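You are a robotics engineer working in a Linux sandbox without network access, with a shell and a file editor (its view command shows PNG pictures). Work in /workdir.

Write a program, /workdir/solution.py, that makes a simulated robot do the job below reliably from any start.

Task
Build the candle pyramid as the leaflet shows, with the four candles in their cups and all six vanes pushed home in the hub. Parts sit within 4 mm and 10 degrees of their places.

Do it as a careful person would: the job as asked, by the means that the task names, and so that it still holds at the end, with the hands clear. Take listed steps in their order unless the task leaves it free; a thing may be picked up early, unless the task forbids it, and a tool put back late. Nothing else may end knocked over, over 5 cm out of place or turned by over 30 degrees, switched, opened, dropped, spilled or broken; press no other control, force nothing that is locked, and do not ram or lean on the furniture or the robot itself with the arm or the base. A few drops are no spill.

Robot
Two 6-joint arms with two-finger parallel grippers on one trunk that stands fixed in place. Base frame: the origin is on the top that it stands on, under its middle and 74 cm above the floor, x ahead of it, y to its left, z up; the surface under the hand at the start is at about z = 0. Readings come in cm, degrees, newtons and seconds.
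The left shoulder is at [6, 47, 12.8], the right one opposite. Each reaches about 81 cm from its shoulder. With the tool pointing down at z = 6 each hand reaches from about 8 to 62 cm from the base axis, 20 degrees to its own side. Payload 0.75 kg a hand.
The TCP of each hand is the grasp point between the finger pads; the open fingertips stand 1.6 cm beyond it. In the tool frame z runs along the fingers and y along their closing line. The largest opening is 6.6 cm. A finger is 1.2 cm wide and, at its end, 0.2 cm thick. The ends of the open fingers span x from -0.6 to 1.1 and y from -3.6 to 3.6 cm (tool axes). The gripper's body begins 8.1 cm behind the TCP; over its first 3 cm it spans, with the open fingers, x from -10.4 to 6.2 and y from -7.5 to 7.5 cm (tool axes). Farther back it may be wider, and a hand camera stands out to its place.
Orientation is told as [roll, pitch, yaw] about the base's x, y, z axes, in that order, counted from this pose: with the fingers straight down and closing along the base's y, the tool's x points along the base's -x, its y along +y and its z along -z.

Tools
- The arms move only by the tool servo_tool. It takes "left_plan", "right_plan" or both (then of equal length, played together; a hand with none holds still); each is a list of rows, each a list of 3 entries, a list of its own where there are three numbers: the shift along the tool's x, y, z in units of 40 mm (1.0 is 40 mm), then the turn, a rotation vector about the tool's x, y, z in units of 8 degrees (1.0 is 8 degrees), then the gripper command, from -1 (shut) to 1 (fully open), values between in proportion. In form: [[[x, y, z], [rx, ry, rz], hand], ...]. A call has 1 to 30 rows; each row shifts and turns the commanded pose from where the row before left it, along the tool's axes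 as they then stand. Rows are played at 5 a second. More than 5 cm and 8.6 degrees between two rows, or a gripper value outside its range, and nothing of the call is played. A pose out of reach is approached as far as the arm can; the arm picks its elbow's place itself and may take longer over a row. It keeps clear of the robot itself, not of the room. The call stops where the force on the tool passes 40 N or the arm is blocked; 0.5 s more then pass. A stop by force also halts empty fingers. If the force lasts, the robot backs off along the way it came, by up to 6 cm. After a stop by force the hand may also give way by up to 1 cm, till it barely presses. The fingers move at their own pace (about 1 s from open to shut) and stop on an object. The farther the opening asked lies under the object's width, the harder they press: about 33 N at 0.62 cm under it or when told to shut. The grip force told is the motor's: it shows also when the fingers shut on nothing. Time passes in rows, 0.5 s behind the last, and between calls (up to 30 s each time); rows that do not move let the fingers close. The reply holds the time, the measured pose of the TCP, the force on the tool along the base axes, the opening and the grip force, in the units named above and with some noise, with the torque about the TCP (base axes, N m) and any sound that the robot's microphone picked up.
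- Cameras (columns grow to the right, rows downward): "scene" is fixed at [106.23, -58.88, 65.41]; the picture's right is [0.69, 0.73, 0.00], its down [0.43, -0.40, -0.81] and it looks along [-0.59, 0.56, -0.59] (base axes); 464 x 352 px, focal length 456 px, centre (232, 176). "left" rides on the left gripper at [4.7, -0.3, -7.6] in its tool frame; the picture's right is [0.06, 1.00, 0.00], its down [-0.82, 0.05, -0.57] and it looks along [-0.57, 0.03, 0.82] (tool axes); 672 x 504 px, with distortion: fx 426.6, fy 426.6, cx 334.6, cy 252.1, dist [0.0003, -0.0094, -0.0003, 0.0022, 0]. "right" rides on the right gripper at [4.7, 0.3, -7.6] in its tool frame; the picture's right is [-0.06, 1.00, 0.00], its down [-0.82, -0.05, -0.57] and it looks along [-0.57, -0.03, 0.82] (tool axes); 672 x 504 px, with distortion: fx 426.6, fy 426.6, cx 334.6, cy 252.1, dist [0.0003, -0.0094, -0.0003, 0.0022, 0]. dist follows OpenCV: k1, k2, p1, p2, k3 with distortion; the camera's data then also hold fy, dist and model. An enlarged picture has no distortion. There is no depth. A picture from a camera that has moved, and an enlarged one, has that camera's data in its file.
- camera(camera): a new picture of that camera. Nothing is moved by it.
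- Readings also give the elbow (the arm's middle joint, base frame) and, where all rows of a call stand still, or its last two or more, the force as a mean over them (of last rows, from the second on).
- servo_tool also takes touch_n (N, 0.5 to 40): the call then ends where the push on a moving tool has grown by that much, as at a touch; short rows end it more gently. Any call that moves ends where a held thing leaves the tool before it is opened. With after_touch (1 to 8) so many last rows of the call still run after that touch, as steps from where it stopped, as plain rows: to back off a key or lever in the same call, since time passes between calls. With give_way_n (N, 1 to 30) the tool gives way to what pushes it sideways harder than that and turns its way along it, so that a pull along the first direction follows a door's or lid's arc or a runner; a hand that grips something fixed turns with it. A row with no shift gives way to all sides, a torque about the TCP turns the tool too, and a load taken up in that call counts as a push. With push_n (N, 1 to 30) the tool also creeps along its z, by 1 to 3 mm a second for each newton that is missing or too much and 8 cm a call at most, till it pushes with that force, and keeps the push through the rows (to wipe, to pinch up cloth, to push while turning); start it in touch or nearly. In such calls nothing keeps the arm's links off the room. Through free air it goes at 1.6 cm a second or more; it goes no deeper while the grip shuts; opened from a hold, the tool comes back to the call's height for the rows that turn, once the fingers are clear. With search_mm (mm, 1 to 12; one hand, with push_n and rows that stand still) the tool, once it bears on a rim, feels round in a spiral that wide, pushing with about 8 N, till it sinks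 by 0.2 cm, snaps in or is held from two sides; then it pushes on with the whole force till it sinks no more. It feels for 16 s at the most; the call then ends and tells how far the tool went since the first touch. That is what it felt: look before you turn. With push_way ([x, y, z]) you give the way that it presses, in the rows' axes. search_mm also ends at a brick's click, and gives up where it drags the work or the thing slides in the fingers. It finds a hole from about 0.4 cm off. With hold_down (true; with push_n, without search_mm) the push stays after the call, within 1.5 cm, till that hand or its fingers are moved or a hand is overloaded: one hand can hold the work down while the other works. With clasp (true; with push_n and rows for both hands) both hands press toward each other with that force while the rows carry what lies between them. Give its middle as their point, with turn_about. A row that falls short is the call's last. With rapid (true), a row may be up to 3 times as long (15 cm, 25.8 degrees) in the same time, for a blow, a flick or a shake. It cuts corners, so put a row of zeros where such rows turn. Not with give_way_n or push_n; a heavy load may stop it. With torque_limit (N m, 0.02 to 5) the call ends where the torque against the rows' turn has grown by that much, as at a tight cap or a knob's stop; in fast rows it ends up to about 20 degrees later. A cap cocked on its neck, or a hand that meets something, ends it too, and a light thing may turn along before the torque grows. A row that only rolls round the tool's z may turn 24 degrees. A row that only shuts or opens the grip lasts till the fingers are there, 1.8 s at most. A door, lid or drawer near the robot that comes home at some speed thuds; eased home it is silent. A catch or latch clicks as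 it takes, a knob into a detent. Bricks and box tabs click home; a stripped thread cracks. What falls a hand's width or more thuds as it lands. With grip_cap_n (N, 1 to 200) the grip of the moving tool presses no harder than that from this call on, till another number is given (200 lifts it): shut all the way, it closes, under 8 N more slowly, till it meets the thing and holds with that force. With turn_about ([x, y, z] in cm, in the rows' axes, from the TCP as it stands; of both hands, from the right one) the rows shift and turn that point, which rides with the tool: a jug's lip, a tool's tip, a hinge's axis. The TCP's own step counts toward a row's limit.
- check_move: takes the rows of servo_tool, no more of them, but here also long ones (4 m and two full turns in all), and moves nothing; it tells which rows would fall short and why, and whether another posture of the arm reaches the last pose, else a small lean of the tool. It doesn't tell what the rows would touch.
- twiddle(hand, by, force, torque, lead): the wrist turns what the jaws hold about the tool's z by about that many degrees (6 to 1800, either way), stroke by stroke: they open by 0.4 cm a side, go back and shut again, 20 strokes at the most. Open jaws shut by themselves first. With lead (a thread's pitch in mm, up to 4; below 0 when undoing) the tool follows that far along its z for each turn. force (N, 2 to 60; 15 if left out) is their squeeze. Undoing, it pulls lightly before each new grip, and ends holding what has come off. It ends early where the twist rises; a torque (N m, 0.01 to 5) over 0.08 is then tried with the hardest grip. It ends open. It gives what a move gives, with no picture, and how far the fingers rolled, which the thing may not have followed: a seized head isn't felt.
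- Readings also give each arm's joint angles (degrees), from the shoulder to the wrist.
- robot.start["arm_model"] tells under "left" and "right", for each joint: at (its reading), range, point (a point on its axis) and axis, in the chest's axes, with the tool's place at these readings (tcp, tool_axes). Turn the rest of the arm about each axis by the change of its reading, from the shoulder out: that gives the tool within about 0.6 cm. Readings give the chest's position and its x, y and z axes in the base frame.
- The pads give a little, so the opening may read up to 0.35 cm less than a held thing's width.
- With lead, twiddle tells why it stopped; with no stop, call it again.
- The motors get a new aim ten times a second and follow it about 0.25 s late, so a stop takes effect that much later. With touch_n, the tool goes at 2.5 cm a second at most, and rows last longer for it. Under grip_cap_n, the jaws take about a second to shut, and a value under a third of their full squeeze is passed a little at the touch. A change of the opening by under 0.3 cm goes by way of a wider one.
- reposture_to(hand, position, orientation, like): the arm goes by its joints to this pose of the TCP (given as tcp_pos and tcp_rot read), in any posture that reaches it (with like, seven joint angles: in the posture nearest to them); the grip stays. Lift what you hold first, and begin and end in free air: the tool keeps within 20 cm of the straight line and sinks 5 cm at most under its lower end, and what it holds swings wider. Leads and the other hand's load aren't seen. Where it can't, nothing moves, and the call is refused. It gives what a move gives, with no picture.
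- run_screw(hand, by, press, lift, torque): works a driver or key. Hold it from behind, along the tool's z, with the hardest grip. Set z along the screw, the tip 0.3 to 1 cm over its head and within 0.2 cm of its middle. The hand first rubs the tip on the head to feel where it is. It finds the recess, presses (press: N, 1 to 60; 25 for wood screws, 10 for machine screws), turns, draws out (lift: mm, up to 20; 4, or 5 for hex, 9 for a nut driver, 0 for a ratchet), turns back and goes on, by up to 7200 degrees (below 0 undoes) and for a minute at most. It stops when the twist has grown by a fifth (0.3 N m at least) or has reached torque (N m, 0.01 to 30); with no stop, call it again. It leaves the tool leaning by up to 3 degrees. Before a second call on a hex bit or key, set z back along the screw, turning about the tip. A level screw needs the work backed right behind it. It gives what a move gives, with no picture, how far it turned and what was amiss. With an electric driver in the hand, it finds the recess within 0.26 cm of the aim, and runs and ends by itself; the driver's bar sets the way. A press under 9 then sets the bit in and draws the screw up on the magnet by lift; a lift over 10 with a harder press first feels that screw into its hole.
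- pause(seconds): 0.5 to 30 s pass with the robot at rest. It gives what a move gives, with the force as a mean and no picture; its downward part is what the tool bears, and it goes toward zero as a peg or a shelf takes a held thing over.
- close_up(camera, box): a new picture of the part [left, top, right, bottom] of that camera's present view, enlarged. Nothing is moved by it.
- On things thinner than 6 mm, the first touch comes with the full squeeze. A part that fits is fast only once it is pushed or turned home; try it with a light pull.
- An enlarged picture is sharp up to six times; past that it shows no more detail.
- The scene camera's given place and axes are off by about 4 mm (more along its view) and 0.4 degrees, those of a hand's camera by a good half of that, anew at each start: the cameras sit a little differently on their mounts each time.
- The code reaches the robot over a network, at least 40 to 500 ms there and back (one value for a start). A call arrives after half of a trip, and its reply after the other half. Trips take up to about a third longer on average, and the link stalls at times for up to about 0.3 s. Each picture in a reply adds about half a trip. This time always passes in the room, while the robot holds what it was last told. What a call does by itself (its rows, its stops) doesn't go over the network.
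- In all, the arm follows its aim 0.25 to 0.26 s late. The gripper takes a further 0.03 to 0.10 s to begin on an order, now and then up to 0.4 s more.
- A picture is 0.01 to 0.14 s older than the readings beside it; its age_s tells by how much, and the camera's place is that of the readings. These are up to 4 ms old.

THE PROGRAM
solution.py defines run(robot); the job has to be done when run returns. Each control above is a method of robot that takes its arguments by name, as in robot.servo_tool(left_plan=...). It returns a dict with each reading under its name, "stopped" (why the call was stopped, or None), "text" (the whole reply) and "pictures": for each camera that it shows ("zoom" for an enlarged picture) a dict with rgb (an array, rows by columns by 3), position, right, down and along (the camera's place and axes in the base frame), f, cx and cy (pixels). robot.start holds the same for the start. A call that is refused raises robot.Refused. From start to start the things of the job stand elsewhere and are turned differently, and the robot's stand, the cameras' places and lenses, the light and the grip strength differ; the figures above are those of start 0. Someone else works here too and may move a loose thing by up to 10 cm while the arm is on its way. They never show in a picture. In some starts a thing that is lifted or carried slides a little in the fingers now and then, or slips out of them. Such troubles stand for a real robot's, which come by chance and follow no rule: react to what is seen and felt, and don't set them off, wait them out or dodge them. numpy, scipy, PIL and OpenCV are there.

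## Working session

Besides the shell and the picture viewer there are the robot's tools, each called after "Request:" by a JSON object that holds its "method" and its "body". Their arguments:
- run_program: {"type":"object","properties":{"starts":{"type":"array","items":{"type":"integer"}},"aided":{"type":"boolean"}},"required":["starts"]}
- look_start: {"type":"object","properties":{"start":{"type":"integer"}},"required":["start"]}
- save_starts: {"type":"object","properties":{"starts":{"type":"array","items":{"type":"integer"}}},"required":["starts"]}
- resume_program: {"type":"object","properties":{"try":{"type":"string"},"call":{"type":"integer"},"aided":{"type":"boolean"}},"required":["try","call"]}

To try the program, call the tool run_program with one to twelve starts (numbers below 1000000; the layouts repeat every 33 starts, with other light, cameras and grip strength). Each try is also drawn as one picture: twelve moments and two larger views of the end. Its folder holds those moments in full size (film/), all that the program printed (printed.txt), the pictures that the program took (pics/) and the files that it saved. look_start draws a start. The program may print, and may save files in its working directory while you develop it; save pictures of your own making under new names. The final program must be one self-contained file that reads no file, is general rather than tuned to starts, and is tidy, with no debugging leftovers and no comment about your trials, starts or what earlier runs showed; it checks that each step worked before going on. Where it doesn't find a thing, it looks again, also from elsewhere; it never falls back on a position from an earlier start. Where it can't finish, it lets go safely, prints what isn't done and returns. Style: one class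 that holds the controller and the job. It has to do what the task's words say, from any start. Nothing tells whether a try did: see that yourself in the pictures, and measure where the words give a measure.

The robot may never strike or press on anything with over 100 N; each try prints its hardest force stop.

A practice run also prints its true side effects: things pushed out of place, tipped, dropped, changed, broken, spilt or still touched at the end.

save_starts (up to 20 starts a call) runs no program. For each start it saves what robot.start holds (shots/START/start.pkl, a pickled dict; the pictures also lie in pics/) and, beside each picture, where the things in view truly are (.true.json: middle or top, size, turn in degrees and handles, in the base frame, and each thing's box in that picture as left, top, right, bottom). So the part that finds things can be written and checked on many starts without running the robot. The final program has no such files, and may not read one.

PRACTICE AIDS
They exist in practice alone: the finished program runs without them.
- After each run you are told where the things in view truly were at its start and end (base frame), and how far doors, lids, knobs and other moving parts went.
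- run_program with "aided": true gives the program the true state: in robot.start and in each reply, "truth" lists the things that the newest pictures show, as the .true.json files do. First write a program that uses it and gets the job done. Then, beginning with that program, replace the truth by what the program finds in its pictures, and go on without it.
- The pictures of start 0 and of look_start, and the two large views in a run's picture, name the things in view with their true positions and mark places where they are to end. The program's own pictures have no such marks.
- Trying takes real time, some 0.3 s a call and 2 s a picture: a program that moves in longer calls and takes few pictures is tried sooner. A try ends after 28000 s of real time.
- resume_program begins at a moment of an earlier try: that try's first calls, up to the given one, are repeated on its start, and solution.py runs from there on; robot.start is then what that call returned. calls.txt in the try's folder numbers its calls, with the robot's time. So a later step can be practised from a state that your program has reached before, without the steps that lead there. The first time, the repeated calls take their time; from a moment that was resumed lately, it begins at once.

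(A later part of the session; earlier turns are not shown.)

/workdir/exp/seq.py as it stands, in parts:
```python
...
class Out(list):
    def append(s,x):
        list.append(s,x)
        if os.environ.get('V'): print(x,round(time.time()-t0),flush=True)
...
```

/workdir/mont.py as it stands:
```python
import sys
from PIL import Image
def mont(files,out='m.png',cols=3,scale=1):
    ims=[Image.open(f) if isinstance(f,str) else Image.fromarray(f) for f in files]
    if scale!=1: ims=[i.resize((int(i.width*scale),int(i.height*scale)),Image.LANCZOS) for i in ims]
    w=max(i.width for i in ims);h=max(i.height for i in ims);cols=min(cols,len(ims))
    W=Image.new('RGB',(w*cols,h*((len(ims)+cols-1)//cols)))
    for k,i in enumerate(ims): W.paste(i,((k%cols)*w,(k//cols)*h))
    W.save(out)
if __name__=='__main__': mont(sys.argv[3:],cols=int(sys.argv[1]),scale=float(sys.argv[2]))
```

```bash
cd /workdir; diff <(sed -n '/def guesses/,/def adopt/p' src_v2/e_look.py) <(sed -n '/def guesses/,/def adopt/p' src/e_look.py); cat src/c_fit.py
```

```text
12c12
<             poses = [board @ T for R in rotations for T in resting_poses(sort, eye, ray, R)]
---
>             poses = [board @ T for R in rotations for T in resting_poses(sort, eye, ray, R, self.ground_under)]
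54c54
<                 T[:3, 3] = grounded(body.model, T, self.relative(camera, self.board)[:3, 3])
---
>                 T[:3, 3] = grounded(body.model, T, self.relative(camera, self.board)[:3, 3], self.ground_under)


# ---------------------------------------------------------------- fitting models to a picture

FINEST = 26.  # pixels for each cm; sharper pictures are shrunk to this
JITTER = np.array([(x, y) for x in np.linspace(-5, 5, 5) for y in np.linspace(-5, 5, 5)])[:, None]


def clue_maps(view, level):
    """Edge direction and material maps of the picture shrunk by 2 ** level, as rows of one table."""
    if level not in view.maps:
        if level == 0:
            gx, gy = (cv2.Sobel(view.tone, cv2.CV_32F, a, 1 - a, scale=.25) for a in (1, 0))
            total = np.ones((1, 3), np.float32)
            xx, yy, xy = (cv2.transform(a * b, total) for a, b in ((gx, gx), (gy, gy), (gx, gy)))
            scale = 1 / (xx + yy + .25)
            sharp = np.dstack([(xx - yy) * scale, 2 * xy * scale, material_chances(view)])
        else:
            clue_maps(view, level - 1)
            finer = view.maps[level - 1][0]
            sharp = finer[:-1:2] + finer[1::2]
            sharp = (sharp[:, :-1:2] + sharp[:, 1::2]) / 4
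            sharp[..., :2] *= 1.35
        view.maps[level] = sharp, cv2.GaussianBlur(sharp, (5, 5), .9)
    return view.maps[level][1]


def look_up(view, level, pixels, channels):
    table = clue_maps(view, level)
    height, width, depth = table.shape
    cells = ((pixels + .5) * .5 ** level).astype(np.int32)
    within = (pixels[..., 0] >= 0) & (pixels[..., 1] >= 0) & (cells[..., 0] < width) & (cells[..., 1] < height)
    index = (cells[..., 1] * width + cells[..., 0]) * depth * within
    return [table.ravel()[index + c] * within for c in channels]


def skin_dots(view, model, T, slices, most=90):
    """Visible dots on a model's skin, in the camera's axes, with their materials."""
    points = carry(T, model.dots)
    keep = ((model.dot_normals @ T[:3, :3].T * unit(points)).sum(1) < -.3) & (points[:, 2] > 1)
    keep &= inside(view, project(view, points))
    keep[keep] = ~hidden(points[keep], slices)
    index = np.nonzero(keep)[0]
    index = index[np.linspace(0, len(index) - 1, min(most, len(index))).astype(int)]
    return points[index], model.dot_material[index]


def clue_score(view, level, edge_pixels, normals, dot_pixels, materials):
    """How well outlines and colours agree with the picture; leading axes count the guesses."""
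    score = 0.
    if normals.shape[-2]:
        a, b = look_up(view, level, edge_pixels, (0, 1))
        score = (a * (normals[..., 0] ** 2 - normals[..., 1] ** 2) + b * 2 * normals[..., 0] * normals[..., 1]).mean(-1)
    if len(materials):
        weight = TELLING[materials]
        score = score + look_up(view, level, dot_pixels, (2 + materials,))[0] @ weight / weight.sum()
    return score


def clues(view, model, T, slices, edge_count, dot_count):
    """Edge points with their normals and skin dots with their materials, in the camera's axes."""
    edges = edge_points(view, model, T, slices, edge_count, 2.)
    return edges and (carry(T, edges.local), edges.normals, *skin_dots(view, model, T, slices, dot_count))


def sweep(view, model, T, root, slices, random):
    """Searches widely for a model near T; root's columns span its likely errors, as twists in its own axes.

    Returns a few distinct answers, in units of these columns."""
    seen, width = clues(view, model, T, slices, 170, 80), root.shape[1]
    if seen is None:
        return []
    points, normals, dots, materials = seen
    pixels, rates = project(view, points), pixel_rates(view, points) @ twists(T) @ root
    dots, dot_rates = project(view, dots), pixel_rates(view, dots) @ twists(T) @ root
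    _, sway, modes = np.linalg.svd(rates.reshape(-1, width) / np.sqrt(len(pixels)), full_matrices=False)
    modes, sway = modes[sway > .6][:8], sway[sway > .6][:8]
    if not len(sway) or sway[0] < 1.5:
        return []
    start = np.concatenate([pixels, dots]).astype(np.float32)
    moves = (np.concatenate([rates, dot_rates]) @ modes.T).reshape(-1, len(sway)).T.astype(np.float32)
    normals = normals.astype(np.float32)

    def score(guesses, level):
        at = start + (guesses.astype(np.float32) @ moves).reshape(len(guesses), -1, 2)
        return (clue_score(view, level, at[:, :len(pixels)], normals, at[:, len(pixels):], materials)
                - .012 * (guesses ** 2).sum(1))

    size = np.sqrt(pixels.var(0).sum())
    top = int(np.clip(np.log2(min(sway[0] / 2.5, size / 4) + .1), 0, 4))
    count = int(np.clip(np.prod(np.maximum(1, 2.5 * sway / 2 ** top)) * 20, 200, 2500))
    guesses = random.normal(size=(count, len(sway))) * 1.35
    guesses[0] = 0
    families = None
    for level in range(top, -1, -1):
        step = np.minimum(2. ** level / sway, .6)
        if families is None:
            families = distinct(guesses[np.argsort(-score(guesses, level))[:200]], sway, 2.5 * 2 ** level, 10)
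        for scale in (1.1, .6):
            tries = families[:, None] + random.normal(size=(len(families), 36, len(sway))) * step * scale
            tries[:, 0] = families
            values = score(tries.reshape(-1, len(sway)), level).reshape(len(families), -1)
            best = np.take_along_axis(tries, np.argsort(-values, 1)[:, :4, None], 1)
            families = (best * np.array([.4, .3, .2, .1])[:, None]).sum(1)
        values = score(families, level)
        families = distinct(families[np.argsort(-values)][:(values > values.max() - .25).sum()], sway, 2.5, 7)
    return list(families[:3] @ modes)


def distinct(guesses, sway, apart, most):
    kept = [guesses[0]]
    for guess in guesses[1:]:
        if len(kept) < most and norm((np.array(kept) - guess) * sway, axis=1).min() > apart:
            kept.append(guess)
    return np.array(kept)


def edge_matches(view, model, T, slices, reach):
    """The picture's edges next to a model's: for each point its offsets, strengths and rate of change."""
    edges = edge_points(view, model, T, slices)
    if edges is None:
        return None
    points = carry(T, edges.local)
    edges.places, strength = edge_peaks(*edge_profiles(view, project(view, points), edges.normals, reach))
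    edges.strength = np.maximum(strength - .15, 0) / (strength + .6)
    edges.rates = (edges.normals[:, None] @ pixel_rates(view, points))[:, 0]
    return edges


def pick_edges(edges, expected, slack):
    """For each point the offset of the likeliest edge near the expected one, and a weight for it."""
    fit = edges.strength / (1 + ((edges.places - expected[:, None]) / slack) ** 2) ** 2
    best = fit.argmax(1)[:, None]
    return np.take_along_axis(edges.places, best, 1)[:, 0], np.take_along_axis(fit, best, 1)[:, 0]


def refine(view, model, T, root, start, slices):
    """Draws a model onto the nearest edges, from start (in units of root's columns) on, and rates the outcome."""
    z = start.copy()
    for reach, slack in ((5, 2.5), (3, 1.3), (2, .8)):
        U = T @ nudge(root @ z)
        edges = edge_matches(view, model, U, slices(U), reach)
        if edges is None:
            return None
        rates, step = edges.rates @ twists(U) @ root, np.zeros_like(z)
        for _ in range(3):
            offsets, support = pick_edges(edges, rates @ step, slack)
            weighted = rates.T * support * min(edges.step / 8, 1) * 9 / (1 + slack)
            step = np.linalg.solve(weighted @ rates + np.eye(len(z)), weighted @ offsets - z)
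        z += step
    U = T @ nudge(root @ z)
    dots, materials = skin_dots(view, model, U, slices(U))
    colour = clue_score(view, 0, np.zeros((0, 2)), np.zeros((0, 2)), project(view, dots), materials)
    found = np.minimum(pick_edges(edges, rates @ step, 2.)[1] / .3, 1)
    slight = .1 * len(found) * np.eye(len(z))
    possible = np.linalg.inv(np.linalg.cholesky(rates.T @ rates + slight))
    weakest = np.linalg.eigvalsh(possible @ ((rates.T * found) @ rates + found.mean() * slight) @ possible.T)[0]
    return Record(z=z, pose=U, certainty=weighted @ rates, share=edges.share, parts=(found.mean(), weakest, colour),
                  length=len(found) * edges.step * U[2, 3] / view.f,
                  score=float(.45 * found.mean() + .3 * weakest + .25 * colour))


def fit(view, model, T, root, slices, random):
    """The best fit of a model that is expected at T in the camera's axes; None where it cannot be seen."""
    corners = carry(T, model.corners[::max(1, len(model.corners) // 60)])
    corners = corners[corners[:, 2] > 1]
    if not len(corners):
        return None
    sway = np.sqrt(((pixel_rates(view, corners) @ twists(T) @ root) ** 2).sum((1, 2)).mean())
    scale = min(1., FINEST * np.median(corners[:, 2]) / view.f)
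    part = window(view, project(view, corners), 3 * sway + 16 / scale, scale)
    if part is None:
        return None
    starts = sweep(part, model, T, root, slices(T), random)
    if len(starts) < 2:
        starts.append(np.zeros(root.shape[1]))
    fits = [refine(part, model, T, root, z, slices) for z in starts]
    best = max(filter(None, fits), key=lambda f: f.score - .004 * f.z @ f.z, default=None)
    if best:
        best.sway = sway * scale
    return best


def fit_noise(view, points, T):
    """What a fit to these points of a model cannot be better than, for blurred edges and a model that is not quite
    true; worst in depth."""
    middle, radius = points.mean(0), max(1.6 * np.sqrt(points.var(0).sum()), .8)
    sight = middle - inverse(T)[:3, 3]
    blur = .008 + .2 * max(norm(sight) / view.f, 1 / FINEST)
    across = np.eye(3) - np.outer(unit(sight), unit(sight))
    noise = spread(blur, np.degrees(1.5 * blur / radius))
    noise[:3, :3] += np.outer(sight, sight) * (1.5 * blur / radius) ** 2
    noise[3:, 3:] += across * (2 * blur * np.sqrt(norm(sight) / radius) / radius) ** 2
    axes = twists(shift(*middle))
    return axes @ noise @ axes.T


def colour_spots(view, material, size):
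    """The middles of patches of a material that are about size pixels wide, the clearest first."""
    chance = cv2.GaussianBlur(material_chances(view, [material])[..., 0], (0, 0), max(size / 3.2, .8))
    reach = 2 * int(max(size * .6, 2)) + 1
    rows, columns = np.nonzero((chance == cv2.dilate(chance, np.ones((reach, reach), np.uint8))) & (chance > .28))
    spots = np.c_[columns, rows][np.argsort(-chance[rows, columns])]
    return spots[np.sort(np.unique(spots // (reach // 2), axis=0, return_index=True)[1])].astype(float)


def rough_score(view, model, T):
    """How well a rough pose (camera's axes) agrees with the picture, and that pose moved onto it."""
    seen = clues(view, model, T, gather_slices([(model, T)]), 70, 50)
    if not seen or len(seen[0]) < 12:
        return 0., T
    points, normals, dots, materials = seen
    scores = clue_score(view, 1, project(view, points) + JITTER, normals, project(view, dots) + JITTER, materials)
    return scores.max() * min(1, len(points) / 30), shift(*JITTER[scores.argmax(), 0] * T[2, 3] / view.f) @ T
```

```bash
cd /workdir; cat src/b_view.py
```

```text
# ---------------------------------------------------------------- pictures

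def project(view, points):
    """Pixels and depths of points given in the camera's axes."""
    depth = np.maximum(points[..., 2], .5)
    x, y = points[..., 0] / depth, points[..., 1] / depth
    if view.dist is not None:
        k1, k2, p1, p2, k3 = view.dist
        r2 = np.minimum(x * x + y * y, 1.5)
        radial = 1 + r2 * (k1 + r2 * (k2 + r2 * k3))
        x, y = (x * radial + 2 * p1 * x * y + p2 * (r2 + 2 * x * x), y * radial + p1 * (r2 + 2 * y * y) + 2 * p2 * x * y)
    return np.stack([view.cx + view.f * x, view.cy + view.fy * y], -1)


def picture_pose(picture):
    u, _, vt = np.linalg.svd(np.array([picture['right'], picture['down'], picture['along']], float).T)
    return pose(u @ vt, picture['position'])


def make_view(picture, cast=(0., 0.)):
    rgb = np.ascontiguousarray(picture['rgb'][..., :3])
    return Record(rgb=rgb, size=np.array(rgb.shape[1::-1]), f=picture['f'], fy=picture.get('fy', picture['f']),
                  cx=picture['cx'] - .5, cy=picture['cy'] - .5, dist=picture.get('dist'), cast=cast)


def sight_lines(view, pixels):
    return unit(np.c_[(pixels - (view.cx, view.cy)) / (view.f, view.fy), np.ones(len(pixels))])


def inside(view, pixels, margin=0.):
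    return ((pixels >= margin) & (pixels <= view.size - 1 - margin)).all(-1)


def gather_slices(placed, everything=False):
    """The convex slices of (model, pose) pairs in a camera's axes, but for those that the camera is in."""
    planes = [m.planes @ T[:3, :3].T for m, T in placed]
    levels = np.concatenate([m.levels + p @ T[:3, 3] for (m, T), p in zip(placed, planes)])
    keep = (levels < 0).any(1) | everything
    return Record(planes=np.concatenate(planes)[keep], levels=levels[keep],
                  centres=np.concatenate([carry(T, m.centres) for m, T in placed])[keep],
                  radii=np.concatenate([m.radii for m, _ in placed])[keep])


def hidden(points, slices):
    """Which points a camera at the origin cannot see for the slices."""
    reach = norm(points, axis=1)
    rays = points / reach[:, None]
    along = rays @ slices.centres.T
    near = ((slices.centres ** 2).sum(1) - along ** 2 < slices.radii ** 2) & (along - slices.radii < reach[:, None])
    ray, piece = np.nonzero(near)
    rate = (slices.planes[piece] @ rays[ray, :, None])[..., 0]
    meet = (slices.levels[piece] - .012) / np.where(np.abs(rate) < 1e-9, 1e-9, rate)
    enter = np.where(rate < 0, meet, 0).max(1, initial=0)
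    leave = np.minimum(np.where(rate >= 0, meet, np.inf).min(1, initial=np.inf), reach[ray] - .03)
    out = np.zeros(len(points), bool)
    out[ray[enter < leave]] = True
    return out


def edge_points(view, model, T, slices, most=220, spacing=3.):
    """Evenly spread points on the visible edges of a model whose pose in the camera's axes is T."""
    eye = inverse(T)[:3, 3]
    edges = model.edges
    sight = unit(eye - edges[:, 0])
    facing = (edges[:, 2:] * sight[:, None]).sum(2)
    outline = (facing[:, 0] > 0) != (facing[:, 1] > 0)
    index = np.nonzero(outline | (model.sharp & (facing.min(1) > .12)))[0]
    ends = carry(T, edges[index, :2])
    pixels = project(view, ends)
    seen = (ends[..., 2].min(1) > 1) & (pixels.max(1) > 0).all(1) & (pixels.min(1) < view.size).all(1)
    length = np.minimum(norm(pixels[:, 1] - pixels[:, 0], axis=1), view.size[0]) * seen
    total = np.cumsum(length)
    count = int(min(most, total[-1] / spacing)) if len(total) else 0
    if count < 1:
        return None
    marks = (np.arange(count) + .5) / count * total[-1]
    k = np.searchsorted(total, marks)
    part = ((total[k] - marks) / length[k])[:, None]
    points = ends[k, 0] * part + ends[k, 1] * (1 - part)
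    keep = inside(view, project(view, points), 2)
    possible = keep.sum()
    if slices is not None:
        keep[keep] = ~hidden(points[keep], slices)
    if not keep.any():
        return None
    k, points, part = k[keep], points[keep], part[keep]
    way = unit(pixels[k, 1] - pixels[k, 0])
    normals = np.stack([way[:, 1], -way[:, 0]], 1)
    edge = index[k]
    outward = project(view, points + .02 * (edges[edge, 2] + edges[edge, 3]) @ T[:3, :3].T) - project(view, points)
    normals *= np.where((outward * normals).sum(1) < 0, -1, 1)[:, None]
    return Record(local=carry(inverse(T), points), normals=normals, outline=outline[edge], edge=edge, part=part,
                  material=model.edge_material[edge], step=total[-1] / count, share=len(k) / max(possible, 1))


def pixel_rates(view, points):
    """How pixels move with a small shift and turn of their points, all in the camera's axes: n x 2 x 6."""
    x, y, z = points.T
    zero, x, y = np.zeros_like(z), x / z, y / z
    return view.f * np.stack([np.stack([1 / z, zero, -x / z, -x * y, 1 + x * x, -y], 1),
                              np.stack([zero, 1 / z, -y / z, -1 - y * y, x * y, x], 1)], 1)


def edge_profiles(view, pixels, normals, reach):
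    """Colour contrast across each edge point, at every half pixel up to reach on both sides."""
    offsets = np.arange(-2 * reach - 2, 2 * reach + 3) / 2
    along = np.stack([-normals[:, 1], normals[:, 0]], 1)
    spots = (pixels[:, None, None] + offsets[None, None, :, None] * normals[:, None, None]
             + np.array([-1.2, 0, 1.2])[None, :, None, None] * along[:, None, None]).astype(np.float32)
    colours = cv2.remap(view.tone, spots.reshape(-1, len(offsets), 2), None, cv2.INTER_LINEAR,
                        borderMode=cv2.BORDER_REPLICATE).reshape(len(pixels), 3, len(offsets), 3).mean(1)
    return offsets[1:-1], norm(colours[:, 2:] - colours[:, :-2], axis=2)


def edge_peaks(offsets, contrast):
    """Places and strengths of the contrast's peaks; strength 0 where there is none."""
    before, here, after = contrast[:, :-2], contrast[:, 1:-1], contrast[:, 2:]
    peak = (here > before) & (here >= after)
    places = offsets[1:-1] + .25 * (after - before) / np.where(peak, 2 * here - before - after, np.inf)
    return places, here * peak


def tone_of(rgb):
    """The picture in channels in which a change of hue counts for more than a shadow."""
    root = np.sqrt(cv2.GaussianBlur(rgb, (0, 0), .6).astype(np.float32) + 8)
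    return cv2.transform(root, np.array([[.33, .33, .33], [1, -1, 0], [.4, .4, -.8]], np.float32))


def tints(rgb):
    """How much redder than green, and how much greener than blue, as logarithms."""
    logs = np.log(rgb.astype(np.float32) + 6)
    return logs[..., 0] - logs[..., 1], logs[..., 1] - logs[..., 2]


# For each material the soft limits of its hue, its saturation (the board's is 0.55) and its brightness.
ANY = -999, -998, 998, 999
COLOURS = {PALE: ((-25, 0, 32, 42), (.03, .1, .4, .62), (30, 70, 998, 999)),
           RED: ((54, 68, 105, 125), (.25, .5, 998, 999), (12, 30, 998, 999)),
           BRASS: ((-10, 5, 30, 42), (.62, .9, 998, 999), ANY),
           WAX: ((-8, 3, 26, 34), (.75, 1.05, 998, 999), (30, 60, 998, 999)),
           DARK: ((33, 41, 64, 115), (.12, .27, .95, 1.25), (20, 45, 998, 999)),
           WHITE: (ANY, (-2, -1, .13, .26), (80, 140, 998, 999)),
           GREEN: ((-110, -80, -22, -8), (.2, .45, 998, 999), (10, 25, 998, 999)),
           BLACK: (ANY, ANY, (-2, -1, 55, 95)),
           BOARD: ((12, 21, 32, 40), (.33, .48, .8, 1.05), (30, 70, 998, 999))}
COLOUR_TABLES = [np.array([np.interp(steps, COLOURS[m][k], (0, 1, 1, 0)) for m in sorted(COLOURS)], np.float32).T
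                 for k, steps in enumerate((np.arange(-180, 181), np.arange(361) / 100, np.arange(256)))]
BOARD_TINTS = np.array([.25, .5])
TELLING = np.array([.35, 1, .5, 1, 1, .7, 1, 1, 1])


def material_chances(view, materials=slice(None)):
    rgb = cv2.GaussianBlur(view.rgb, (0, 0), .7)
    red, yellow = tints(rgb)
    red, yellow = red - view.cast[0], yellow - view.cast[1]
    steps = np.degrees(np.arctan2(red, yellow)) + 180, np.minimum(np.hypot(red, yellow) * 100, 360), rgb.max(2)
    hue, saturation, brightness = (t[:, materials][s.astype(np.int32)] for t, s in zip(COLOUR_TABLES, steps))
    return hue * saturation * brightness


def window(view, pixels, margin, scale=1.):
    """The part of a view round these pixels, made ready for fitting; None if next to nothing is left."""
    low = np.clip(pixels.min(0) - margin, 0, view.size).astype(int)
    high = np.clip(pixels.max(0) + margin, 0, view.size).astype(int)
    size = ((high - low) * scale).astype(int)
    if size.min() < 20:
        return None
    rgb = cv2.resize(view.rgb[low[1]:high[1], low[0]:high[0]], tuple(size), interpolation=cv2.INTER_AREA)
    kx, ky = size / (high - low)
    return Record(rgb=rgb, size=size, f=view.f * kx, fy=view.fy * ky, cx=(view.cx + .5 - low[0]) * kx - .5,
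                  cy=(view.cy + .5 - low[1]) * ky - .5, dist=view.dist, cast=view.cast, tone=tone_of(rgb), maps={})


def enlarged(view, zoom):
    return Record(rgb=cv2.resize(view.rgb, None, fx=zoom, fy=zoom), size=view.size * zoom, f=view.f * zoom,
                  fy=view.fy * zoom, cx=(view.cx + .5) * zoom - .5, cy=(view.cy + .5) * zoom - .5, dist=None,
                  cast=view.cast)


def paste(view, tile):
    """Copies a sharper view of the same camera into a view, at that view's exposure."""
    k = view.f / tile.f
    move = np.array([[k, 0, view.cx - k * tile.cx], [0, k, view.cy - k * tile.cy]])
    rgb = cv2.warpAffine(tile.rgb, move, tuple(view.size), borderMode=cv2.BORDER_REPLICATE)
    (left, top), (right, bottom) = np.maximum(np.round([move @ (-.5, -.5, 1), move @ (*(tile.size - .5), 1)] + np.array(.5)), 0).astype(int)
    old, new = view.rgb[top:bottom, left:right], rgb[top:bottom, left:right]
    light = [cv2.blur(part.astype(np.float32) + 10, (61, 61)) for part in (old, new)]
    old[:] = np.clip(new * light[0] / light[1], 0, 255)
```

```bash
cd /workdir; cat src/h_find.py; cat src/i_hand.py
```

```text
    # ------------------------------------------------------------ making sure of things

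    def middle(self, body):
        return carry(self.place(body), body.model.middle)

    def rotor(self):
        return [body for body in self.of_kind(VANE) if body.seat]

    def unseat(self, body):
        if body.seat:
            body.seat.part = None
        body.stuck_in, body.seat = body.seat, None
        self.attach(body, self.board)

    def lose(self, body):
        """Gives up a part's place; the camera that put it there is not believed about that place again."""
        LOG('LOST', body.name, self.middle(body))
        for vane in self.rotor() if body is self.hub else ():
            self.lose(vane)
        self.unseat(body)
        self.refuted.append((body.kind, body.finder, carry(body.local, body.model.middle)))
        body.known, body.stuck_in = False, None

    def check(self, body, views=1):
        """Looks at a part from one side after another, till it is seen more often than missed. False if it is not there."""
        seen, tried = self.look(self.scene, [body]), []
        for arm in sorted(self.arms, key=lambda arm: norm(self.middle(body) - arm.shoulder)) * 2:
            unsure = -3 < seen.count(True) - seen.count(False) < views
            if unsure and not arm.held and self.observe(arm, tried, self.middle(body)[None], [body]):
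                seen += self.look(arm.camera, [body])
        return seen.count(True) >= seen.count(False)

    def find_rotor(self, camera):
        """Follows the hub round; as its sockets look alike, the vanes tell which of them is which."""
        hub = self.hub
        self.loosen(hub, self.slack(hub) + spread(0, (0, 0, 10)))
        view = self.picture(camera, self.middle(hub) + [(x, y, z) for x, y, z in product((-10, 10), (-10, 10), (-3, 3))])
        if self.track(view, camera, hub):
            def score(T):
                hub.local = T
                fits = [self.try_fit(view, camera, vane, slack=self.slack(vane) / 2) for vane in self.rotor()]
                return sum(max(fit.score - .6, 0) for fit in fits if fit)

            turns = hub.local @ spins(60)
            scores = [score(turns[0]) + .1]
            if scores[0] < .2 * len(self.rotor()) + .05:
                scores += [score(T) for T in turns[1:]]
            hub.local = turns[np.argmax(scores)]
            LOG('rotor', np.array(scores), heading(self.place(hub)[:3, 0]))
            for vane in self.rotor():
                self.track(view, camera, vane)

    def search_all(self, view, camera, region):
        """Looks for all missing parts: where the board holds them ready, in the next seats, and lying about."""
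        for sort in KINDS:
            seats = [seat for seat in self.open_seats() if seat.kind is sort]
            for T in STORES.get(sort.name, []) + [inverse(self.place(self.board)) @ self.home(seat) for seat in seats]:
                for body in self.missing(sort)[:1]:
                    self.adopt(view, camera, sort, [self.try_place(view, camera, body, T, False)], .72)
        for thorough in (False, True):
            for sort in KINDS:
                self.search(view, camera, sort, region, thorough)

    def find_missing(self, scene=True):
        """Searches with the scene camera, and then with the hands' cameras from one place after another."""
        foot, tried = self.foot.local, []
        if scene and not all(body.known for body in self.parts):
            for arm in self.arms:
                self.park(arm)
            self.search_all(self.panorama(), self.scene, WORK_PLACE)
        for (x, y), arm in product(((0, 6), (0, 28), (12, 12), (-14, 14), (8, 38)), self.arms):
            spot = np.array([(x, y * arm.side, 2.)])
            wanted = not all(body.known for body in self.parts)
            if wanted and not arm.held and self.observe(arm, tried, carry(self.place(self.board), spot), []):
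                view = self.picture(arm.camera)
                for body in self.parts:
                    if body.known and norm(self.relative(body, self.board)[:3, 3] - spot) < 22:
                        self.track(view, arm.camera, body)
                self.search_all(view, arm.camera, spot + list(product((-17, 17), (-17, 17), (-2, 6))))
        if self.seats and foot[:3, 0] @ self.foot.local[:3, 0] < 0:
            self.foot.local = self.foot.local @ spin(EZ, 180)

    def census(self):
        """Checks on every part, and finds those that are no longer where they were."""
        for arm in self.arms:
            self.park(arm)
        if self.hub.seat:
            self.find_rotor(self.scene)
        view, doubtful = self.panorama(), []
        for body in self.parts:
            if body.known and body.parent.name != 'hand':
                self.stir(body, .15)
                doubtful += [body] * (self.track(view, self.scene, body) is False)
        for body in doubtful:
            if body.known and not self.check(body):
                self.lose(body)
                if body is self.foot:
                    self.find_missing()
        self.find_missing()

    def misfit(self, body, seat):
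        """How far a part is from sitting well in a seat; up to 1 is well."""
        poses = inverse(self.home(seat)) @ self.place(body) @ body.kind.alike
        return min(max(norm(carry(T, seat.tips) - seat.tips, axis=1).max() / .36, angle_between(T[:3, 2], EZ) / 9)
                   for T in poses)

    def review(self, bodies):
        """Checks that seated parts sit well. One that does not is to be seated anew, unless it carries others."""
        for body in bodies:
            self.loosen(body, self.slack(body) / 4)
        looks = [self.look(camera, bodies) for camera in (self.scene, self.left.camera, self.right.camera)]
        for body, seen in zip(bodies, zip(*looks)):
            if not body.seat or (True in seen and self.misfit(body, body.seat) < 1):
                continue
            LOG('review', body.name, seen, self.misfit(body, body.seat))
            if body.kind in (HUB, VANE):
                self.find_rotor(self.scene)
            self.loosen(body, self.slack(body))
            if not self.check(body, views=3):
                self.lose(body)
                raise Trouble(f'the {body.name} has left its seat')
            carries = (body.kind is SHAFT and self.hub.seat) or any(
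                seat.part and body in bearers for seat in self.seats for _, bearers in seat.stages)
            if self.misfit(body, body.seat) > 1 and not carries:
                self.unseat(body)
                raise Trouble(f'the {body.name} does not sit well')

    # ------------------------------------------------------------ handling a part

    def grasp(self, plan, force):
        """Shuts the fingers on a part as planned. False if it has been moved, so that a new plan is needed."""
        arm, body = plan.arm, plan.start.body
        grips, planned = body.kind.grips, self.place(body)
        tool = plan.tool = inverse(planned) @ hand_for(plan.start, plan.first, grips, plan.grip)
        arm.opening = arm.release = opening_for(plan.start, plan.first, grips, plan.grip)
        self.reach(arm, [planned @ tool @ shift(z=-back) for back in (BACK_OFF, 0)])
        self.loosen(body, self.slack(body) / 3)
        seen = [self.look(camera, [body])[0] for camera in (arm.camera, self.scene)]
        if seen.count(True) <= seen.count(False) and not self.check(body):
            self.lose(body)
            raise Trouble(f'the {body.name} is not where it was')
        hand = self.place(body) @ tool
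        moved = offset(planned @ tool, hand)
        LOG('moved', moved[:3], np.degrees(moved[3:]))
        if norm(moved[:3]) > 1 or norm(moved[3:]) > .17:
            return False
        if seen.count(True) <= seen.count(False):
            self.reach(arm, [hand @ shift(z=-back) for back in (BACK_OFF, 0)])
            self.look(arm.camera, [body])
            hand = self.place(body) @ tool
        back, tips = -.7 * hand[:3, 2], [(.4, 0, 1.7)]
        self.home_in(arm, hand @ shift(z=-3), back, tips, np.eye(3), .3, tries=2)
        self.home_in(arm, hand, back, tips, np.eye(3), .2, tries=4)
        if abs(plan.start.skews[plan.first]) > 20:
            self.set_fingers(arm, 0, 6)
        self.set_fingers(arm, 0, force)
        LOG('gripped', body.name, arm.gap, grips.widths[plan.grip], self.reply[arm.name + '_finger_force'], plan.start.skews[plan.first])
        if not -.4 < arm.gap - grips.widths[plan.grip] < .3:
            body.shunned.append(hand)
            self.open_hand(arm)
            raise Trouble(f'the fingers did not get a good hold of the {body.name}')
        return True

    def take(self, plan):
        """Picks a part up as planned. False if it has been moved."""
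        arm, body = plan.arm, plan.start.body
        if not self.grasp(plan, GRIP_FORCE.get(body.name, 200)):
            return False
        held = body.kind.grips.poses[plan.grip]
        expected, axes = self.place(body) @ plan.tool @ inverse(held), twists(held)
        local = inverse(self.place(arm.hand)) @ expected
        self.put(body, arm.hand, shift(y=-(local @ held)[1, 3]) @ local, axes @ spread((.15, .03, .15), (2, 4, 2)) @ axes.T)
        arm.held, arm.source, arm.tries, body.stuck_in = body, expected, 0, None
        arm.hooked = body.kind.grips.hooks[plan.grip]
        gripping = self.place(arm.hand)
        self.slide(arm, shift(*plan.start.ways[plan.first]) @ gripping)
        if not any(self.look(camera, [body])[0] for camera in (arm.camera, self.scene)):
            self.slide(arm, gripping, learning=0)
            self.let_go(arm, self.board)
            raise Trouble(f'the {body.name} does not lie in the fingers as it should')
        return True

    def open_hand(self, arm):
        """Opens the fingers and draws them back; the hand leans a little where the arm is too short for that."""
        self.set_fingers(arm, arm.release)
        ends = self.place(arm.hand) @ shift(z=-BACK_OFF) @ [spin(EY, lean) for lean in (0, 4, -4, 8, -8)]
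        self.slide(arm, ends[np.argmax(self.postures(arm, ends)[:, 2] > JOINT_LOW[2] - 4)])

    def let_go(self, arm, parent):
        """Leaves the held part to a parent, and draws the hand back."""
        body, arm.held = arm.held, None
        self.attach(body, parent)
        self.loosen(body, spread(.12, 2.5))
        self.open_hand(arm)

    def best_place(self, arm, station):
        """Which of a station's poses suits the part as it lies in the hand; None if none does."""
        grips = grip_table([[(inverse(arm.held.local), (0, 0, 0, 1), arm.gap, arm.release, 0, arm.hooked)]])
        grips.least = 0
        k, cost = self.easiest(arm, station, grips, 0, 30)
        return k if cost < 30 else None

    def put_down(self, arm, stations=()):
        """Puts the held part down at the first of these stations that suits, or else at any free place."""
        body = arm.held
        source = self.station(body, None, arm.source[None], (0, 0, 3))
        choices = ((station, self.best_place(arm, station)) for station in chain(stations, islice(self.rests(body), 200), [source]))
        T = next((station.poses[k] for station, k in choices if k is not None), arm.source)
        self.reach(arm, [shift(z=height) @ T @ inverse(body.local) for height in (3, 0)])
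        self.loosen(body, self.slack(body) / 3)
        self.loosen(self.board, spread((0, 0, .03), 0))
        for camera in (arm.camera, self.scene):
            self.look(camera, [body])
        self.home_in(arm, shift(z=.6) @ T @ inverse(body.local), EZ / 2, [(0, 0, 0)], np.eye(3), .3, tries=2)
        self.slide(arm, shift(z=-.25) @ T @ inverse(body.local), .3, learning=0)
        self.let_go(arm, self.board)
        body.finder = None
        if True not in [self.look(camera, [body])[0] for camera in (arm.camera, self.scene)] and not self.check(body):
            self.lose(body)
            self.find_missing()

    def home(self, seat):
        """Where a seat's part belongs, going by the parts that carry it."""
        T = self.place(seat.parent) @ seat.local
        bearers = seat.stages[0][1]
        if seat.kind not in (YOKE, SHAFT, HUB) or not all(body.seat for body in bearers):
            return T
        if seat.kind is YOKE:
            ends = [(0, 0, TENON), (0, 0, POST_LENGTH - TENON)]
            a, b = (max(carry(self.place(post), ends), key=lambda end: end[2]) for post in bearers)
            return pose(tilt(T[:3, 0], (a - b) * np.sign((a - b) @ T[:3, 0])) @ T[:3, :3], (a + b) / 2)
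        bearing = carry(self.place(self.foot), (0, 0, 1.6))
        return pose(tilt(T[:3, 2], self.middle(bearers[0]) - bearing), bearing) @ shift(*-bearing) @ T

    def way_out(self, seat):
        return self.home(seat)[:3, :3] @ seat.way

    def hand_at(self, arm, seat, height):
        """The hand's pose that has the held part this far short of its seat."""
        return self.home(seat) @ shift(*seat.way * height) @ inverse(arm.held.local)

    def shortfall(self, body, seat):
        """How far a part is short of its seat, and how far off the way to it."""
        misses = carry(inverse(self.home(seat)) @ self.place(body), seat.tips) - seat.tips
        heights = misses @ seat.way
        return heights.max(), norm(misses - np.outer(heights, seat.way), axis=1).max()

    def watch(self, arm, seat, stage, within, first=False):
        """Looks at a held part and what it is to enter, from more and more sides, till it is known to about within
        how they stand to each other. The other hand's camera helps; at first it has to come and look."""
        body, helper, (height, bearers) = arm.held, self.other(arm), stage
        spots, way = carry(self.home(seat), seat.tips + height * seat.way), self.way_out(seat)
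        shown = [body] + [bearer for bearer in bearers if bearer.kind is YOKE]
        points = np.concatenate([carry(self.place(member), member.model.corners) for member in shown] + [spots + 2.5, spots - 2.5])
        bodies, tried = [*bearers, body], [] if first else [helper.q]

        def look(*cameras):
            for camera in cameras:
                self.look(camera, bodies, points)
            rates = [self.spot_rates(body, bearer, self.middle(bearer) if bearer.kind is YOKE else
                                     min(spots, key=lambda spot: norm(spot - self.middle(bearer)))) for bearer in bearers]
            return max((rate @ self.doubt @ rate.T for rate in rates), key=np.trace)

        for member in bodies:
            self.stir(member, .1 if member is self.foot else .25)
        doubt = look(arm.camera, self.scene, *[helper.camera] * (not first))
        for count in range(4):
            LOG('  doubt', np.sqrt(np.diag(doubt)))
            along = way @ doubt @ way
            if tried and max(np.trace(doubt) - along, 2 * along) < (within * (1 + count / 3)) ** 2:
                return
            if self.observe(helper, tried, spots, bodies, doubt, way):
                before, doubt = doubt, look(helper.camera)
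                if np.trace(doubt) > 1.5 * np.trace(before):
                    doubt = look(arm.camera, self.scene)
        LOG('  doubt!', np.sqrt(np.diag(doubt)))
        if np.trace(doubt) > .4 ** 2:
            raise Trouble(f'the {body.name} cannot be seen well enough at its seat')

    def enter(self, arm, seat, stage):
        """Aims the held part at an opening and tries it lightly, again and again till it is seen to have gone in."""
        body, height = arm.held, stage[0]
        for count in range(8):
            way, tips = self.way_out(seat), carry(body.local, seat.tips)
            self.slide(arm, self.hand_at(arm, seat, height + .9))
            if count % 2 == 0 and (count or stage is not seat.stages[0]) or (count and seat.kind is VANE):
                self.watch(arm, seat, stage, .05 if count else .065)
            self.home_in(arm, self.hand_at(arm, seat, height + .35), way / 2, tips, np.eye(3) - np.outer(way, way), .13, 4)
            self.slide(arm, self.hand_at(arm, seat, height - .6), .3, learning=0)
            LOG('peck', body.name, height, np.array(self.shortfall(body, seat)), self.reply[arm.name + '_contact_force'])
            if self.shortfall(body, seat)[0] < height - .25:
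                self.watch(arm, seat, stage, .16)
                LOG('seen', np.array(self.shortfall(body, seat)))
                short, aside = self.shortfall(body, seat)
                if short < height - .25 and aside < .35:
                    return
        raise Trouble(f'the {body.name} does not go in')

    def insert(self, arm, seat):
        """Brings the held part into a seat, pushes it home, and lets go once it is seen to be there."""
        body, clear = arm.held, seat.stages[0][0] + 1.5
        self.reach(arm, [self.hand_at(arm, seat, clear), self.hand_at(arm, seat, 0)])
        self.watch(arm, seat, seat.stages[0], .06, first=True)
        outside = self.place(arm.hand)
        try:
            for stage in seat.stages:
                self.enter(arm, seat, stage)
            for count in range(4):
                if count:
                    self.slide(arm, self.hand_at(arm, seat, self.shortfall(body, seat)[0] + .3), .3, learning=0)
                self.slide(arm, self.hand_at(arm, seat, -.3), .3, learning=0)
                self.watch(arm, seat, seat.stages[-1], .16)
                LOG('in', np.array(self.shortfall(body, seat)), self.reply[arm.name + '_contact_force'])
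                if self.shortfall(body, seat)[0] < .22:
                    break
            else:
                raise Trouble(f'the {body.name} does not go home')
        except Trouble:
            self.slide(arm, outside) if arm.held else self.open_hand(arm)
            raise
        seat.part, body.seat = body, seat
        self.let_go(arm, seat.parent)

    def turn_rotor(self, angle):
        """Turns the hub by one of its vanes, whose blade lies loosely between the open fingers."""
        centre, gap, lead = self.middle(self.hub), 4.4, 7 * np.sign(angle)
        turns = np.r_[np.linspace(0, angle + lead, int(abs(angle) / 4) + 4), angle + lead / 2, angle]
        around, choices = self.obstacles([*self.arms, self.hub, *self.rotor()]), []
        for vane, arm, pitch, share in product(self.rotor(), self.arms, (35, 50, 65, 80), (1, .5)):
            tip = carry(self.place(vane), (5.9 - 1 / np.tan(np.radians(pitch)), 0, 0)) - 1.3 * EZ - centre
            poses = [pose(aim(heading(-tip) + angle / 2 + share * (a - angle / 2), pitch), centre + turn(EZ, a) @ tip)
                     @ shift(-.37, 0, -1.72) for a in turns]
            poses = [poses[0] @ shift(z=-BACK_OFF), *poses, poses[-1] @ shift(z=-BACK_OFF)]
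            postures = self.postures(arm, np.array(poses))
            if np.abs(np.diff(postures, axis=0)).max() < 20:
                choices.append((strain(postures).max() + travel(postures[0] - arm.q) / 60 - share, arm, poses, postures))
        for cost, arm, poses, postures in sorted(choices, key=lambda choice: choice[0]):
            rooms = chain((self.clearance(arm, q, gap, self.obstacles(self.arms)) for q in postures[1:2]),
                          (self.clearance(arm, q, gap, around) - 1 for q in postures[::2]))
            if cost < 12 and all(room > .15 for room in rooms):
                LOG('turn', angle, arm.name, cost)
                arm.opening = gap
                self.reach(arm, poses[::2])
                self.home_in(arm, poses[0] @ shift(z=1), -poses[0][:3, 2], [(0, 0, 1.7)], np.eye(3), .35, tries=2)
                self.slide(arm, poses[1])
                self.hub.local = self.hub.local @ spin(EZ, angle)
                self.trace(arm, poses[2:-1])
                self.slide(arm, poses[-1])
                return self.find_rotor(self.scene)
        raise Trouble('no hand gets at a vane to turn the hub')

    def lean(self):
        """How far the hub stands beside the foot's axis."""
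        return norm(self.relative(self.hub, self.foot)[:2, 3])

    def drag(self, body, local, force):
        """Grips a body where it stands, and draws it to a pose nearby in its parent's axes. False if it does not."""
        station = self.station(body, body, body.kind.alike, (0, 0, 0))
        plan = self.plan_carry(station, station, 25.)
        if not plan or not self.grasp(plan, force):
            return False
        hand, body.local = self.relative(plan.arm.hand, body), local
        self.slide(plan.arm, self.place(body) @ hand, .3)
        self.open_hand(plan.arm)
        return True

    def straighten(self):
        """Draws the loose frame upright by the hub, which stays down on the shaft."""
        self.straightened += 1
        self.find_rotor(self.scene)
        self.drag(self.hub, shift(z=HUB_HEIGHT) @ spin(EZ, heading(self.hub.local[:3, 0])), 8)
        for body in self.parts:
            self.loosen(body, self.slack(body) * (4 if body.kind in (POST, YOKE, SHAFT) else .5))
        self.review(self.seated())
```

```bash
cd /workdir; grep -n "look right\|TROUBLE\|gripped\|STEP" runs/031_start60/log.txt | head -60 | cut -c1-230; python3 - <<'EOF'
import cv2,glob,numpy as np
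for s in (34,71,90,41,35,53,59,60,96,61):
    out=[]
    for cam in ('left','right','zoom'):
        fs=sorted(glob.glob(f'runs/031_start{s}/pics/*_{cam}.png'))[::3]
        v=np.array([np.percentile(cv2.imread(f).max(2),(50,90)) for f in fs])
        out.append(f"{cam} med {np.percentile(v[:,0],(5,50,95)).astype(int)} p90 {np.percentile(v[:,1],(5,50,95)).astype(int)}")
    print(s,' | '.join(out))
EOF
```

```text
10:[20 56s]   look right f427 hand+.96/z1.4/s1.0 foot+.70/z.6/s.1 turn-.62/z1.6/s.6 post+.76/z1.0/s.8 post+.75/z.7/s.7 yoke-.46/z2.4/s.9 shaf-.47/z1.1/s.9 cand-.52/z1.2/s.8 cand-.56/z1.6/s.8 cand-.61/z1.4/s.8 cand-.52/z.6/s.8 hub-
12:[22 65s]   look right f427 hand+.91/z.6/s1.0 foot+.73/z2.1/s.7 turn-.60/z1.0/s.5 post+.78/z.5/s.9 post+.72/z.6/s.8 yoke-.15/z1.2/s.9 shaf+.65/z.3/s.9 vane+.76/z1.7/s.5 vane+.79/z1.0/s.8 vane+.78/z1.0/s.9 vane+.73/z.7/s.9 vane?.
14:[22 65s] STEP 0 cpu 39 real 207 MB 174
15:[22 65s] STEP 0 cpu 42 real 212 MB 174
17:[24 84s]   look right f427 yoke-.25/z2.0/s.8
21:[28 89s]   look right f427 yoke-.19/z1.7/s.9
27:[37 103s] gripped yoke 0.0 1.2 25.8 0
28:[39 107s] TROUBLE the fingers did not get a good hold of the yoke
29:[39 107s] STEP 0 cpu 51 real 283 MB 174
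31:[53 121s] STEP 0 cpu 53 real 317 MB 174
33:[56 144s]   look right f427 yoke-.16/z1.2/s.7
37:[60 148s]   look right f427 yoke-.09/z.8/s.8
44:[71 164s] gripped yoke 0.0 1.2 25.2 0
45:[73 168s] TROUBLE the fingers did not get a good hold of the yoke
46:[73 168s] STEP 0 cpu 61 real 392 MB 174
48:[86 177s] STEP 0 cpu 62 real 422 MB 174
50:[89 200s]   look right f427 yoke-.13/z1.1/s.9
53:[93 206s]   look right f662 yoke-.19/z.8/s.7
56:[96 215s] TROUBLE the yoke is not where it was
57:[96 215s] STEP 0 cpu 71 real 473 MB 174
60:[126 274s]   look right f427 foot+.77/z1.7/s.7 post+.98/z.8/s1.0 post+.75/z.6/s.9 shaf?.68/z.2/s1.0 vane+.80/z1.8/s.9
62:[130 292s]   look right f427 turn+.66/z.9/s.3 post+.75/z1.2/s.8 post+.65/z.6/s.5 shaf+.68/z1.0/s.9 cand-.42/z1.1/s.7 cand-.35/z.7/s1.0 cand-.42/z1.4/s.8
64:[134 324s]   look right f427 foot+.77/z1.1/s.7 turn-.62/z1.4/s.5 post+.93/z.9/s1.0
66:[138 347s]   look right f427 foot+.82/z2.4/s.4 cand-.62/z1.8/s1.0
68:[142 364s]   look right f427 turn-.63/z1.6/s.4 post+.80/z1.2/s.8 post+.73/z.8/s.6
69:[142 364s] STEP 0 cpu 150 real 752 MB 174
70:[142 364s] STEP 0 cpu 150 real 752 MB 174
72:[142 364s] STEP 0 cpu 152 real 756 MB 174
74:[144 380s]   look right f427 turn+.65/z.9/s.5
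79:[148 387s] gripped turntable 1.68 1.78 32.5 0
80:[150 388s]   look right f427 turn-.58/z.2/s.4
82:[153 396s]   look right f427 foot?.72/z1.1/s.3 turn-.54/z.9/s.4
92:[164 414s]   look right f427 foot+.70/z1.2/s.4 turn-.48/z.5/s.4
98:[168 418s]   look right f427 foot+.68/z.7/s.4 turn-.53/z.4/s.4
106:[175 424s]   look right f427 turn-.62/z2.6/s.5
109:[175 424s] STEP 1 cpu 158 real 858 MB 174
111:[178 437s]   look right f427 post-.10/z3.1/s.8
115:[180 437s] STEP 1 cpu 160 real 877 MB 174
117:[183 451s]   look right f427 post-.57/z.4/s.7
121:[187 454s]   look right f427 post-.56/z.6/s.7
124:[190 461s] gripped post 1.46 1.58 32.8 0
125:[192 462s]   look right f427 post-.40/z.8/s.8
127:[196 469s] TROUBLE the post does not lie in the fingers as it should
128:[196 469s] STEP 1 cpu 163 real 915 MB 174
132:[226 529s]   look right f427 foot+.76/z2.5/s.6 turn-.57/z1.6/s.6 post+.85/z1.1/s.9 vane+.81/z1.3/s.9
133:[226 529s] STEP 1 cpu 193 real 1038 MB 174
135:[229 549s]   look right f427 post+.86/z1.1/s.9
140:[233 555s] gripped post 1.48 1.58 32.9 0
141:[235 557s]   look right f427 post+.68/z.5/s.8
142:[238 570s]   look right f427 post-.57/z.5/s.8
155:[252 589s]   look right f427 post-.55/z.4/s.8
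161:[256 593s]   look right f427 post-.55/z.5/s.8
169:[263 599s]   look right f427 post+.94/z1.4/s.9
172:[263 599s] STEP 2 cpu 198 real 1145 MB 174
174:[266 611s]   look right f427 post+.71/z.6/s.7
179:[270 618s] gripped post 1.45 1.58 33.1 0
180:[272 620s]   look right f427 post-.44/z.6/s.7
182:[276 627s] TROUBLE the post does not lie in the fingers as it should
183:[276 627s] STEP 2 cpu 200 real 1176 MB 174
185:[290 641s] STEP 2 cpu 202 real 1203 MB 174
34 left med [ 43  57 118] p90 [193 217 239] | right med [ 47  68 103] p90 [159 229 251] | zoom med [ 46 153 215] p90 [ 74 222 239]
71 left med [ 32  54 114] p90 [144 190 206] | right med [ 39  63 155] p90 [172 205 226] | zoom med [ 52 141 200] p90 [175 220 230]
90 left med [ 30  43 106] p90 [150 166 207] | right med [ 36  51 116] p90 [168 192 204] | zoom med [ 39  83 172] p90 [151 190 208]
41 left med [ 39  49 103] p90 [166 179 207] | right med [ 32  51 127] p90 [175 206 217] | zoom med [ 71 126 191] p90 [185 208 222]
35 left med [38 47 87] p90 [170 197 223] | right med [ 44  64 143] p90 [173 208 237] | zoom med [ 56 165 250] p90 [201 255 255]
53 left med [ 40  61 121] p90 [190 217 227] | right med [ 29  48 145] p90 [168 194 210] | zoom med [ 61 150 214] p90 [190 215 232]
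59 left med [45 62 85] p90 [198 207 225] | right med [ 22  52 139] p90 [137 187 206] | zoom med [ 45 170 239] p90 [186 239 255]
60 left med [114 172 195] p90 [210 231 231] | right med [ 8 15 34] p90 [43 53 63] | zoom med [ 58 144 234] p90 [204 228 246]
96 left med [ 53  64 103] p90 [182 187 210] | right med [ 43  62 131] p90 [137 207 225] | zoom med [ 29 171 198] p90 [193 206 220]
61 left med [ 31  39 112] p90 [177 195 210] | right med [ 40  72 126] p90 [170 206 228] | zoom med [ 37 148 206] p90 [189 211 226]
```

```bash
cd /workdir; python3 - <<'EOF'
import cv2,glob,numpy as np
rows=[]
for d in sorted(glob.glob('shots/*'))+sorted(glob.glob('runs/*_start*')):
    for cam in ('left','right','scene'):
        im=cv2.imread(f'{d}/pics/000_{cam}.png')
        if im is not None: rows.append((int(np.percentile(im.max(2),95)),int(im.mean()),d.split('start')[-1].split('/')[-1],cam))
rows=sorted(set(rows));print(len(rows));print(rows[:14]);print(rows[-6:])
EOF
ls runs/031_start60/pics | grep right.png | sed -n '1,30p' | tr '\n' ' '; python3 mont.py 3 .6 runs/031_start60/pics/000_right.png runs/031_start60/pics/000_left.png runs/031_start60/pics/000_scene.png $(ls runs/031_start60/pics/*_right.png | sed -n '2p;20p;26p')
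```

```text
177
[(61, 21, '60', 'right'), (173, 75, '14', 'scene'), (179, 73, '39', 'right'), (184, 78, '129', 'left'), (184, 79, '12', 'left'), (186, 76, '96', 'left'), (192, 80, '41', 'left'), (192, 81, '104', 'left'), (196, 89, '100', 'left'), (197, 83, '71', 'left'), (197, 86, '37', 'right'), (199, 87, '20', 'right'), (200, 86, '32', 'right'), (201, 80, '13', 'right')]
[(251, 105, '34', 'right'), (255, 70, '15', 'left'), (255, 116, '5', 'right'), (255, 118, '101', 'left'), (255, 118, '19', 'right'), (255, 118, '35', 'scene')]
000_right.png 025_right.png 028_right.png 031_right.png 035_right.png 069_right.png 073_right.png 106_right.png 146_right.png 151_right.png 157_right.png 162_right.png 166_right.png 169_right.png 175_right.png 178_right.png 190_right.png 194_right.png 201_right.png 205_right.png 210_right.png 214_right.png 220_right.png 256_right.png 259_right.png 265_right.png 269_right.png 284_right.png 288_right.png 295_right.png [ WARN:0@7.429] global loadsave.cpp:275 findDecoder imread_('runs/021_start0/pics/000_left.png'): can't open/read file: check file path/integrity
[ WARN:0@7.429] global loadsave.cpp:275 findDecoder imread_('runs/021_start0/pics/000_right.png'): can't open/read file: check file path/integrity
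[ WARN:0@7.429] global loadsave.cpp:275 findDecoder imread_('runs/021_start0/pics/000_scene.png'): can't open/read file: check file path/integrity
[ WARN:0@7.429] global loadsave.cpp:275 findDecoder imread_('runs/022_start0/pics/000_left.png'): can't open/read file: check file path/integrity
[ WARN:0@7.429] global loadsave.cpp:275 findDecoder imread_('runs/022_start0/pics/000_right.png'): can't open/read file: check file path/integrity
[ WARN:0@7.429] global loadsave.cpp:275 findDecoder imread_('runs/022_start0/pics/000_scene.png'): can't open/read file: check file path/integrity
[ WARN:0@7.429] global loadsave.cpp:275 findDecoder imread_('runs/023_start0/pics/000_left.png'): can't open/read file: check file path/integrity
[ WARN:0@7.429] global loadsave.cpp:275 findDecoder imread_('runs/023_start0/pics/000_right.png'): can't open/read file: check file path/integrity
[ WARN:0@7.429] global loadsave.cpp:275 findDecoder imread_('runs/023_start0/pics/000_scene.png'): can't open/read file: check file path/integrity
[ WARN:0@7.429] global loadsave.cpp:275 findDecoder imread_('runs/024_start0/pics/000_left.png'): can't open/read file: check file path/integrity
[ WARN:0@7.429] global loadsave.cpp:275 findDecoder imread_('runs/024_start0/pics/000_right.png'): can't open/read file: check file path/integrity
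[ WARN:0@7.429] global loadsave.cpp:275 findDecoder imread_('runs/024_start0/pics/000_scene.png'): can't open/read file: check file path/integrity
[ WARN:0@7.429] global loadsave.cpp:275 findDecoder imread_('runs/025_start0/pics/000_left.png'): can't open/read file: check file path/integrity
[ WARN:0@7.429] global loadsave.cpp:275 findDecoder imread_('runs/025_start0/pics/000_right.png'): can't open/read file: check file path/integrity
[ WARN:0@7.429] global loadsave.cpp:275 findDecoder imread_('runs/025_start0/pics/000_scene.png'): can't open/read file: check file path/integrity
```

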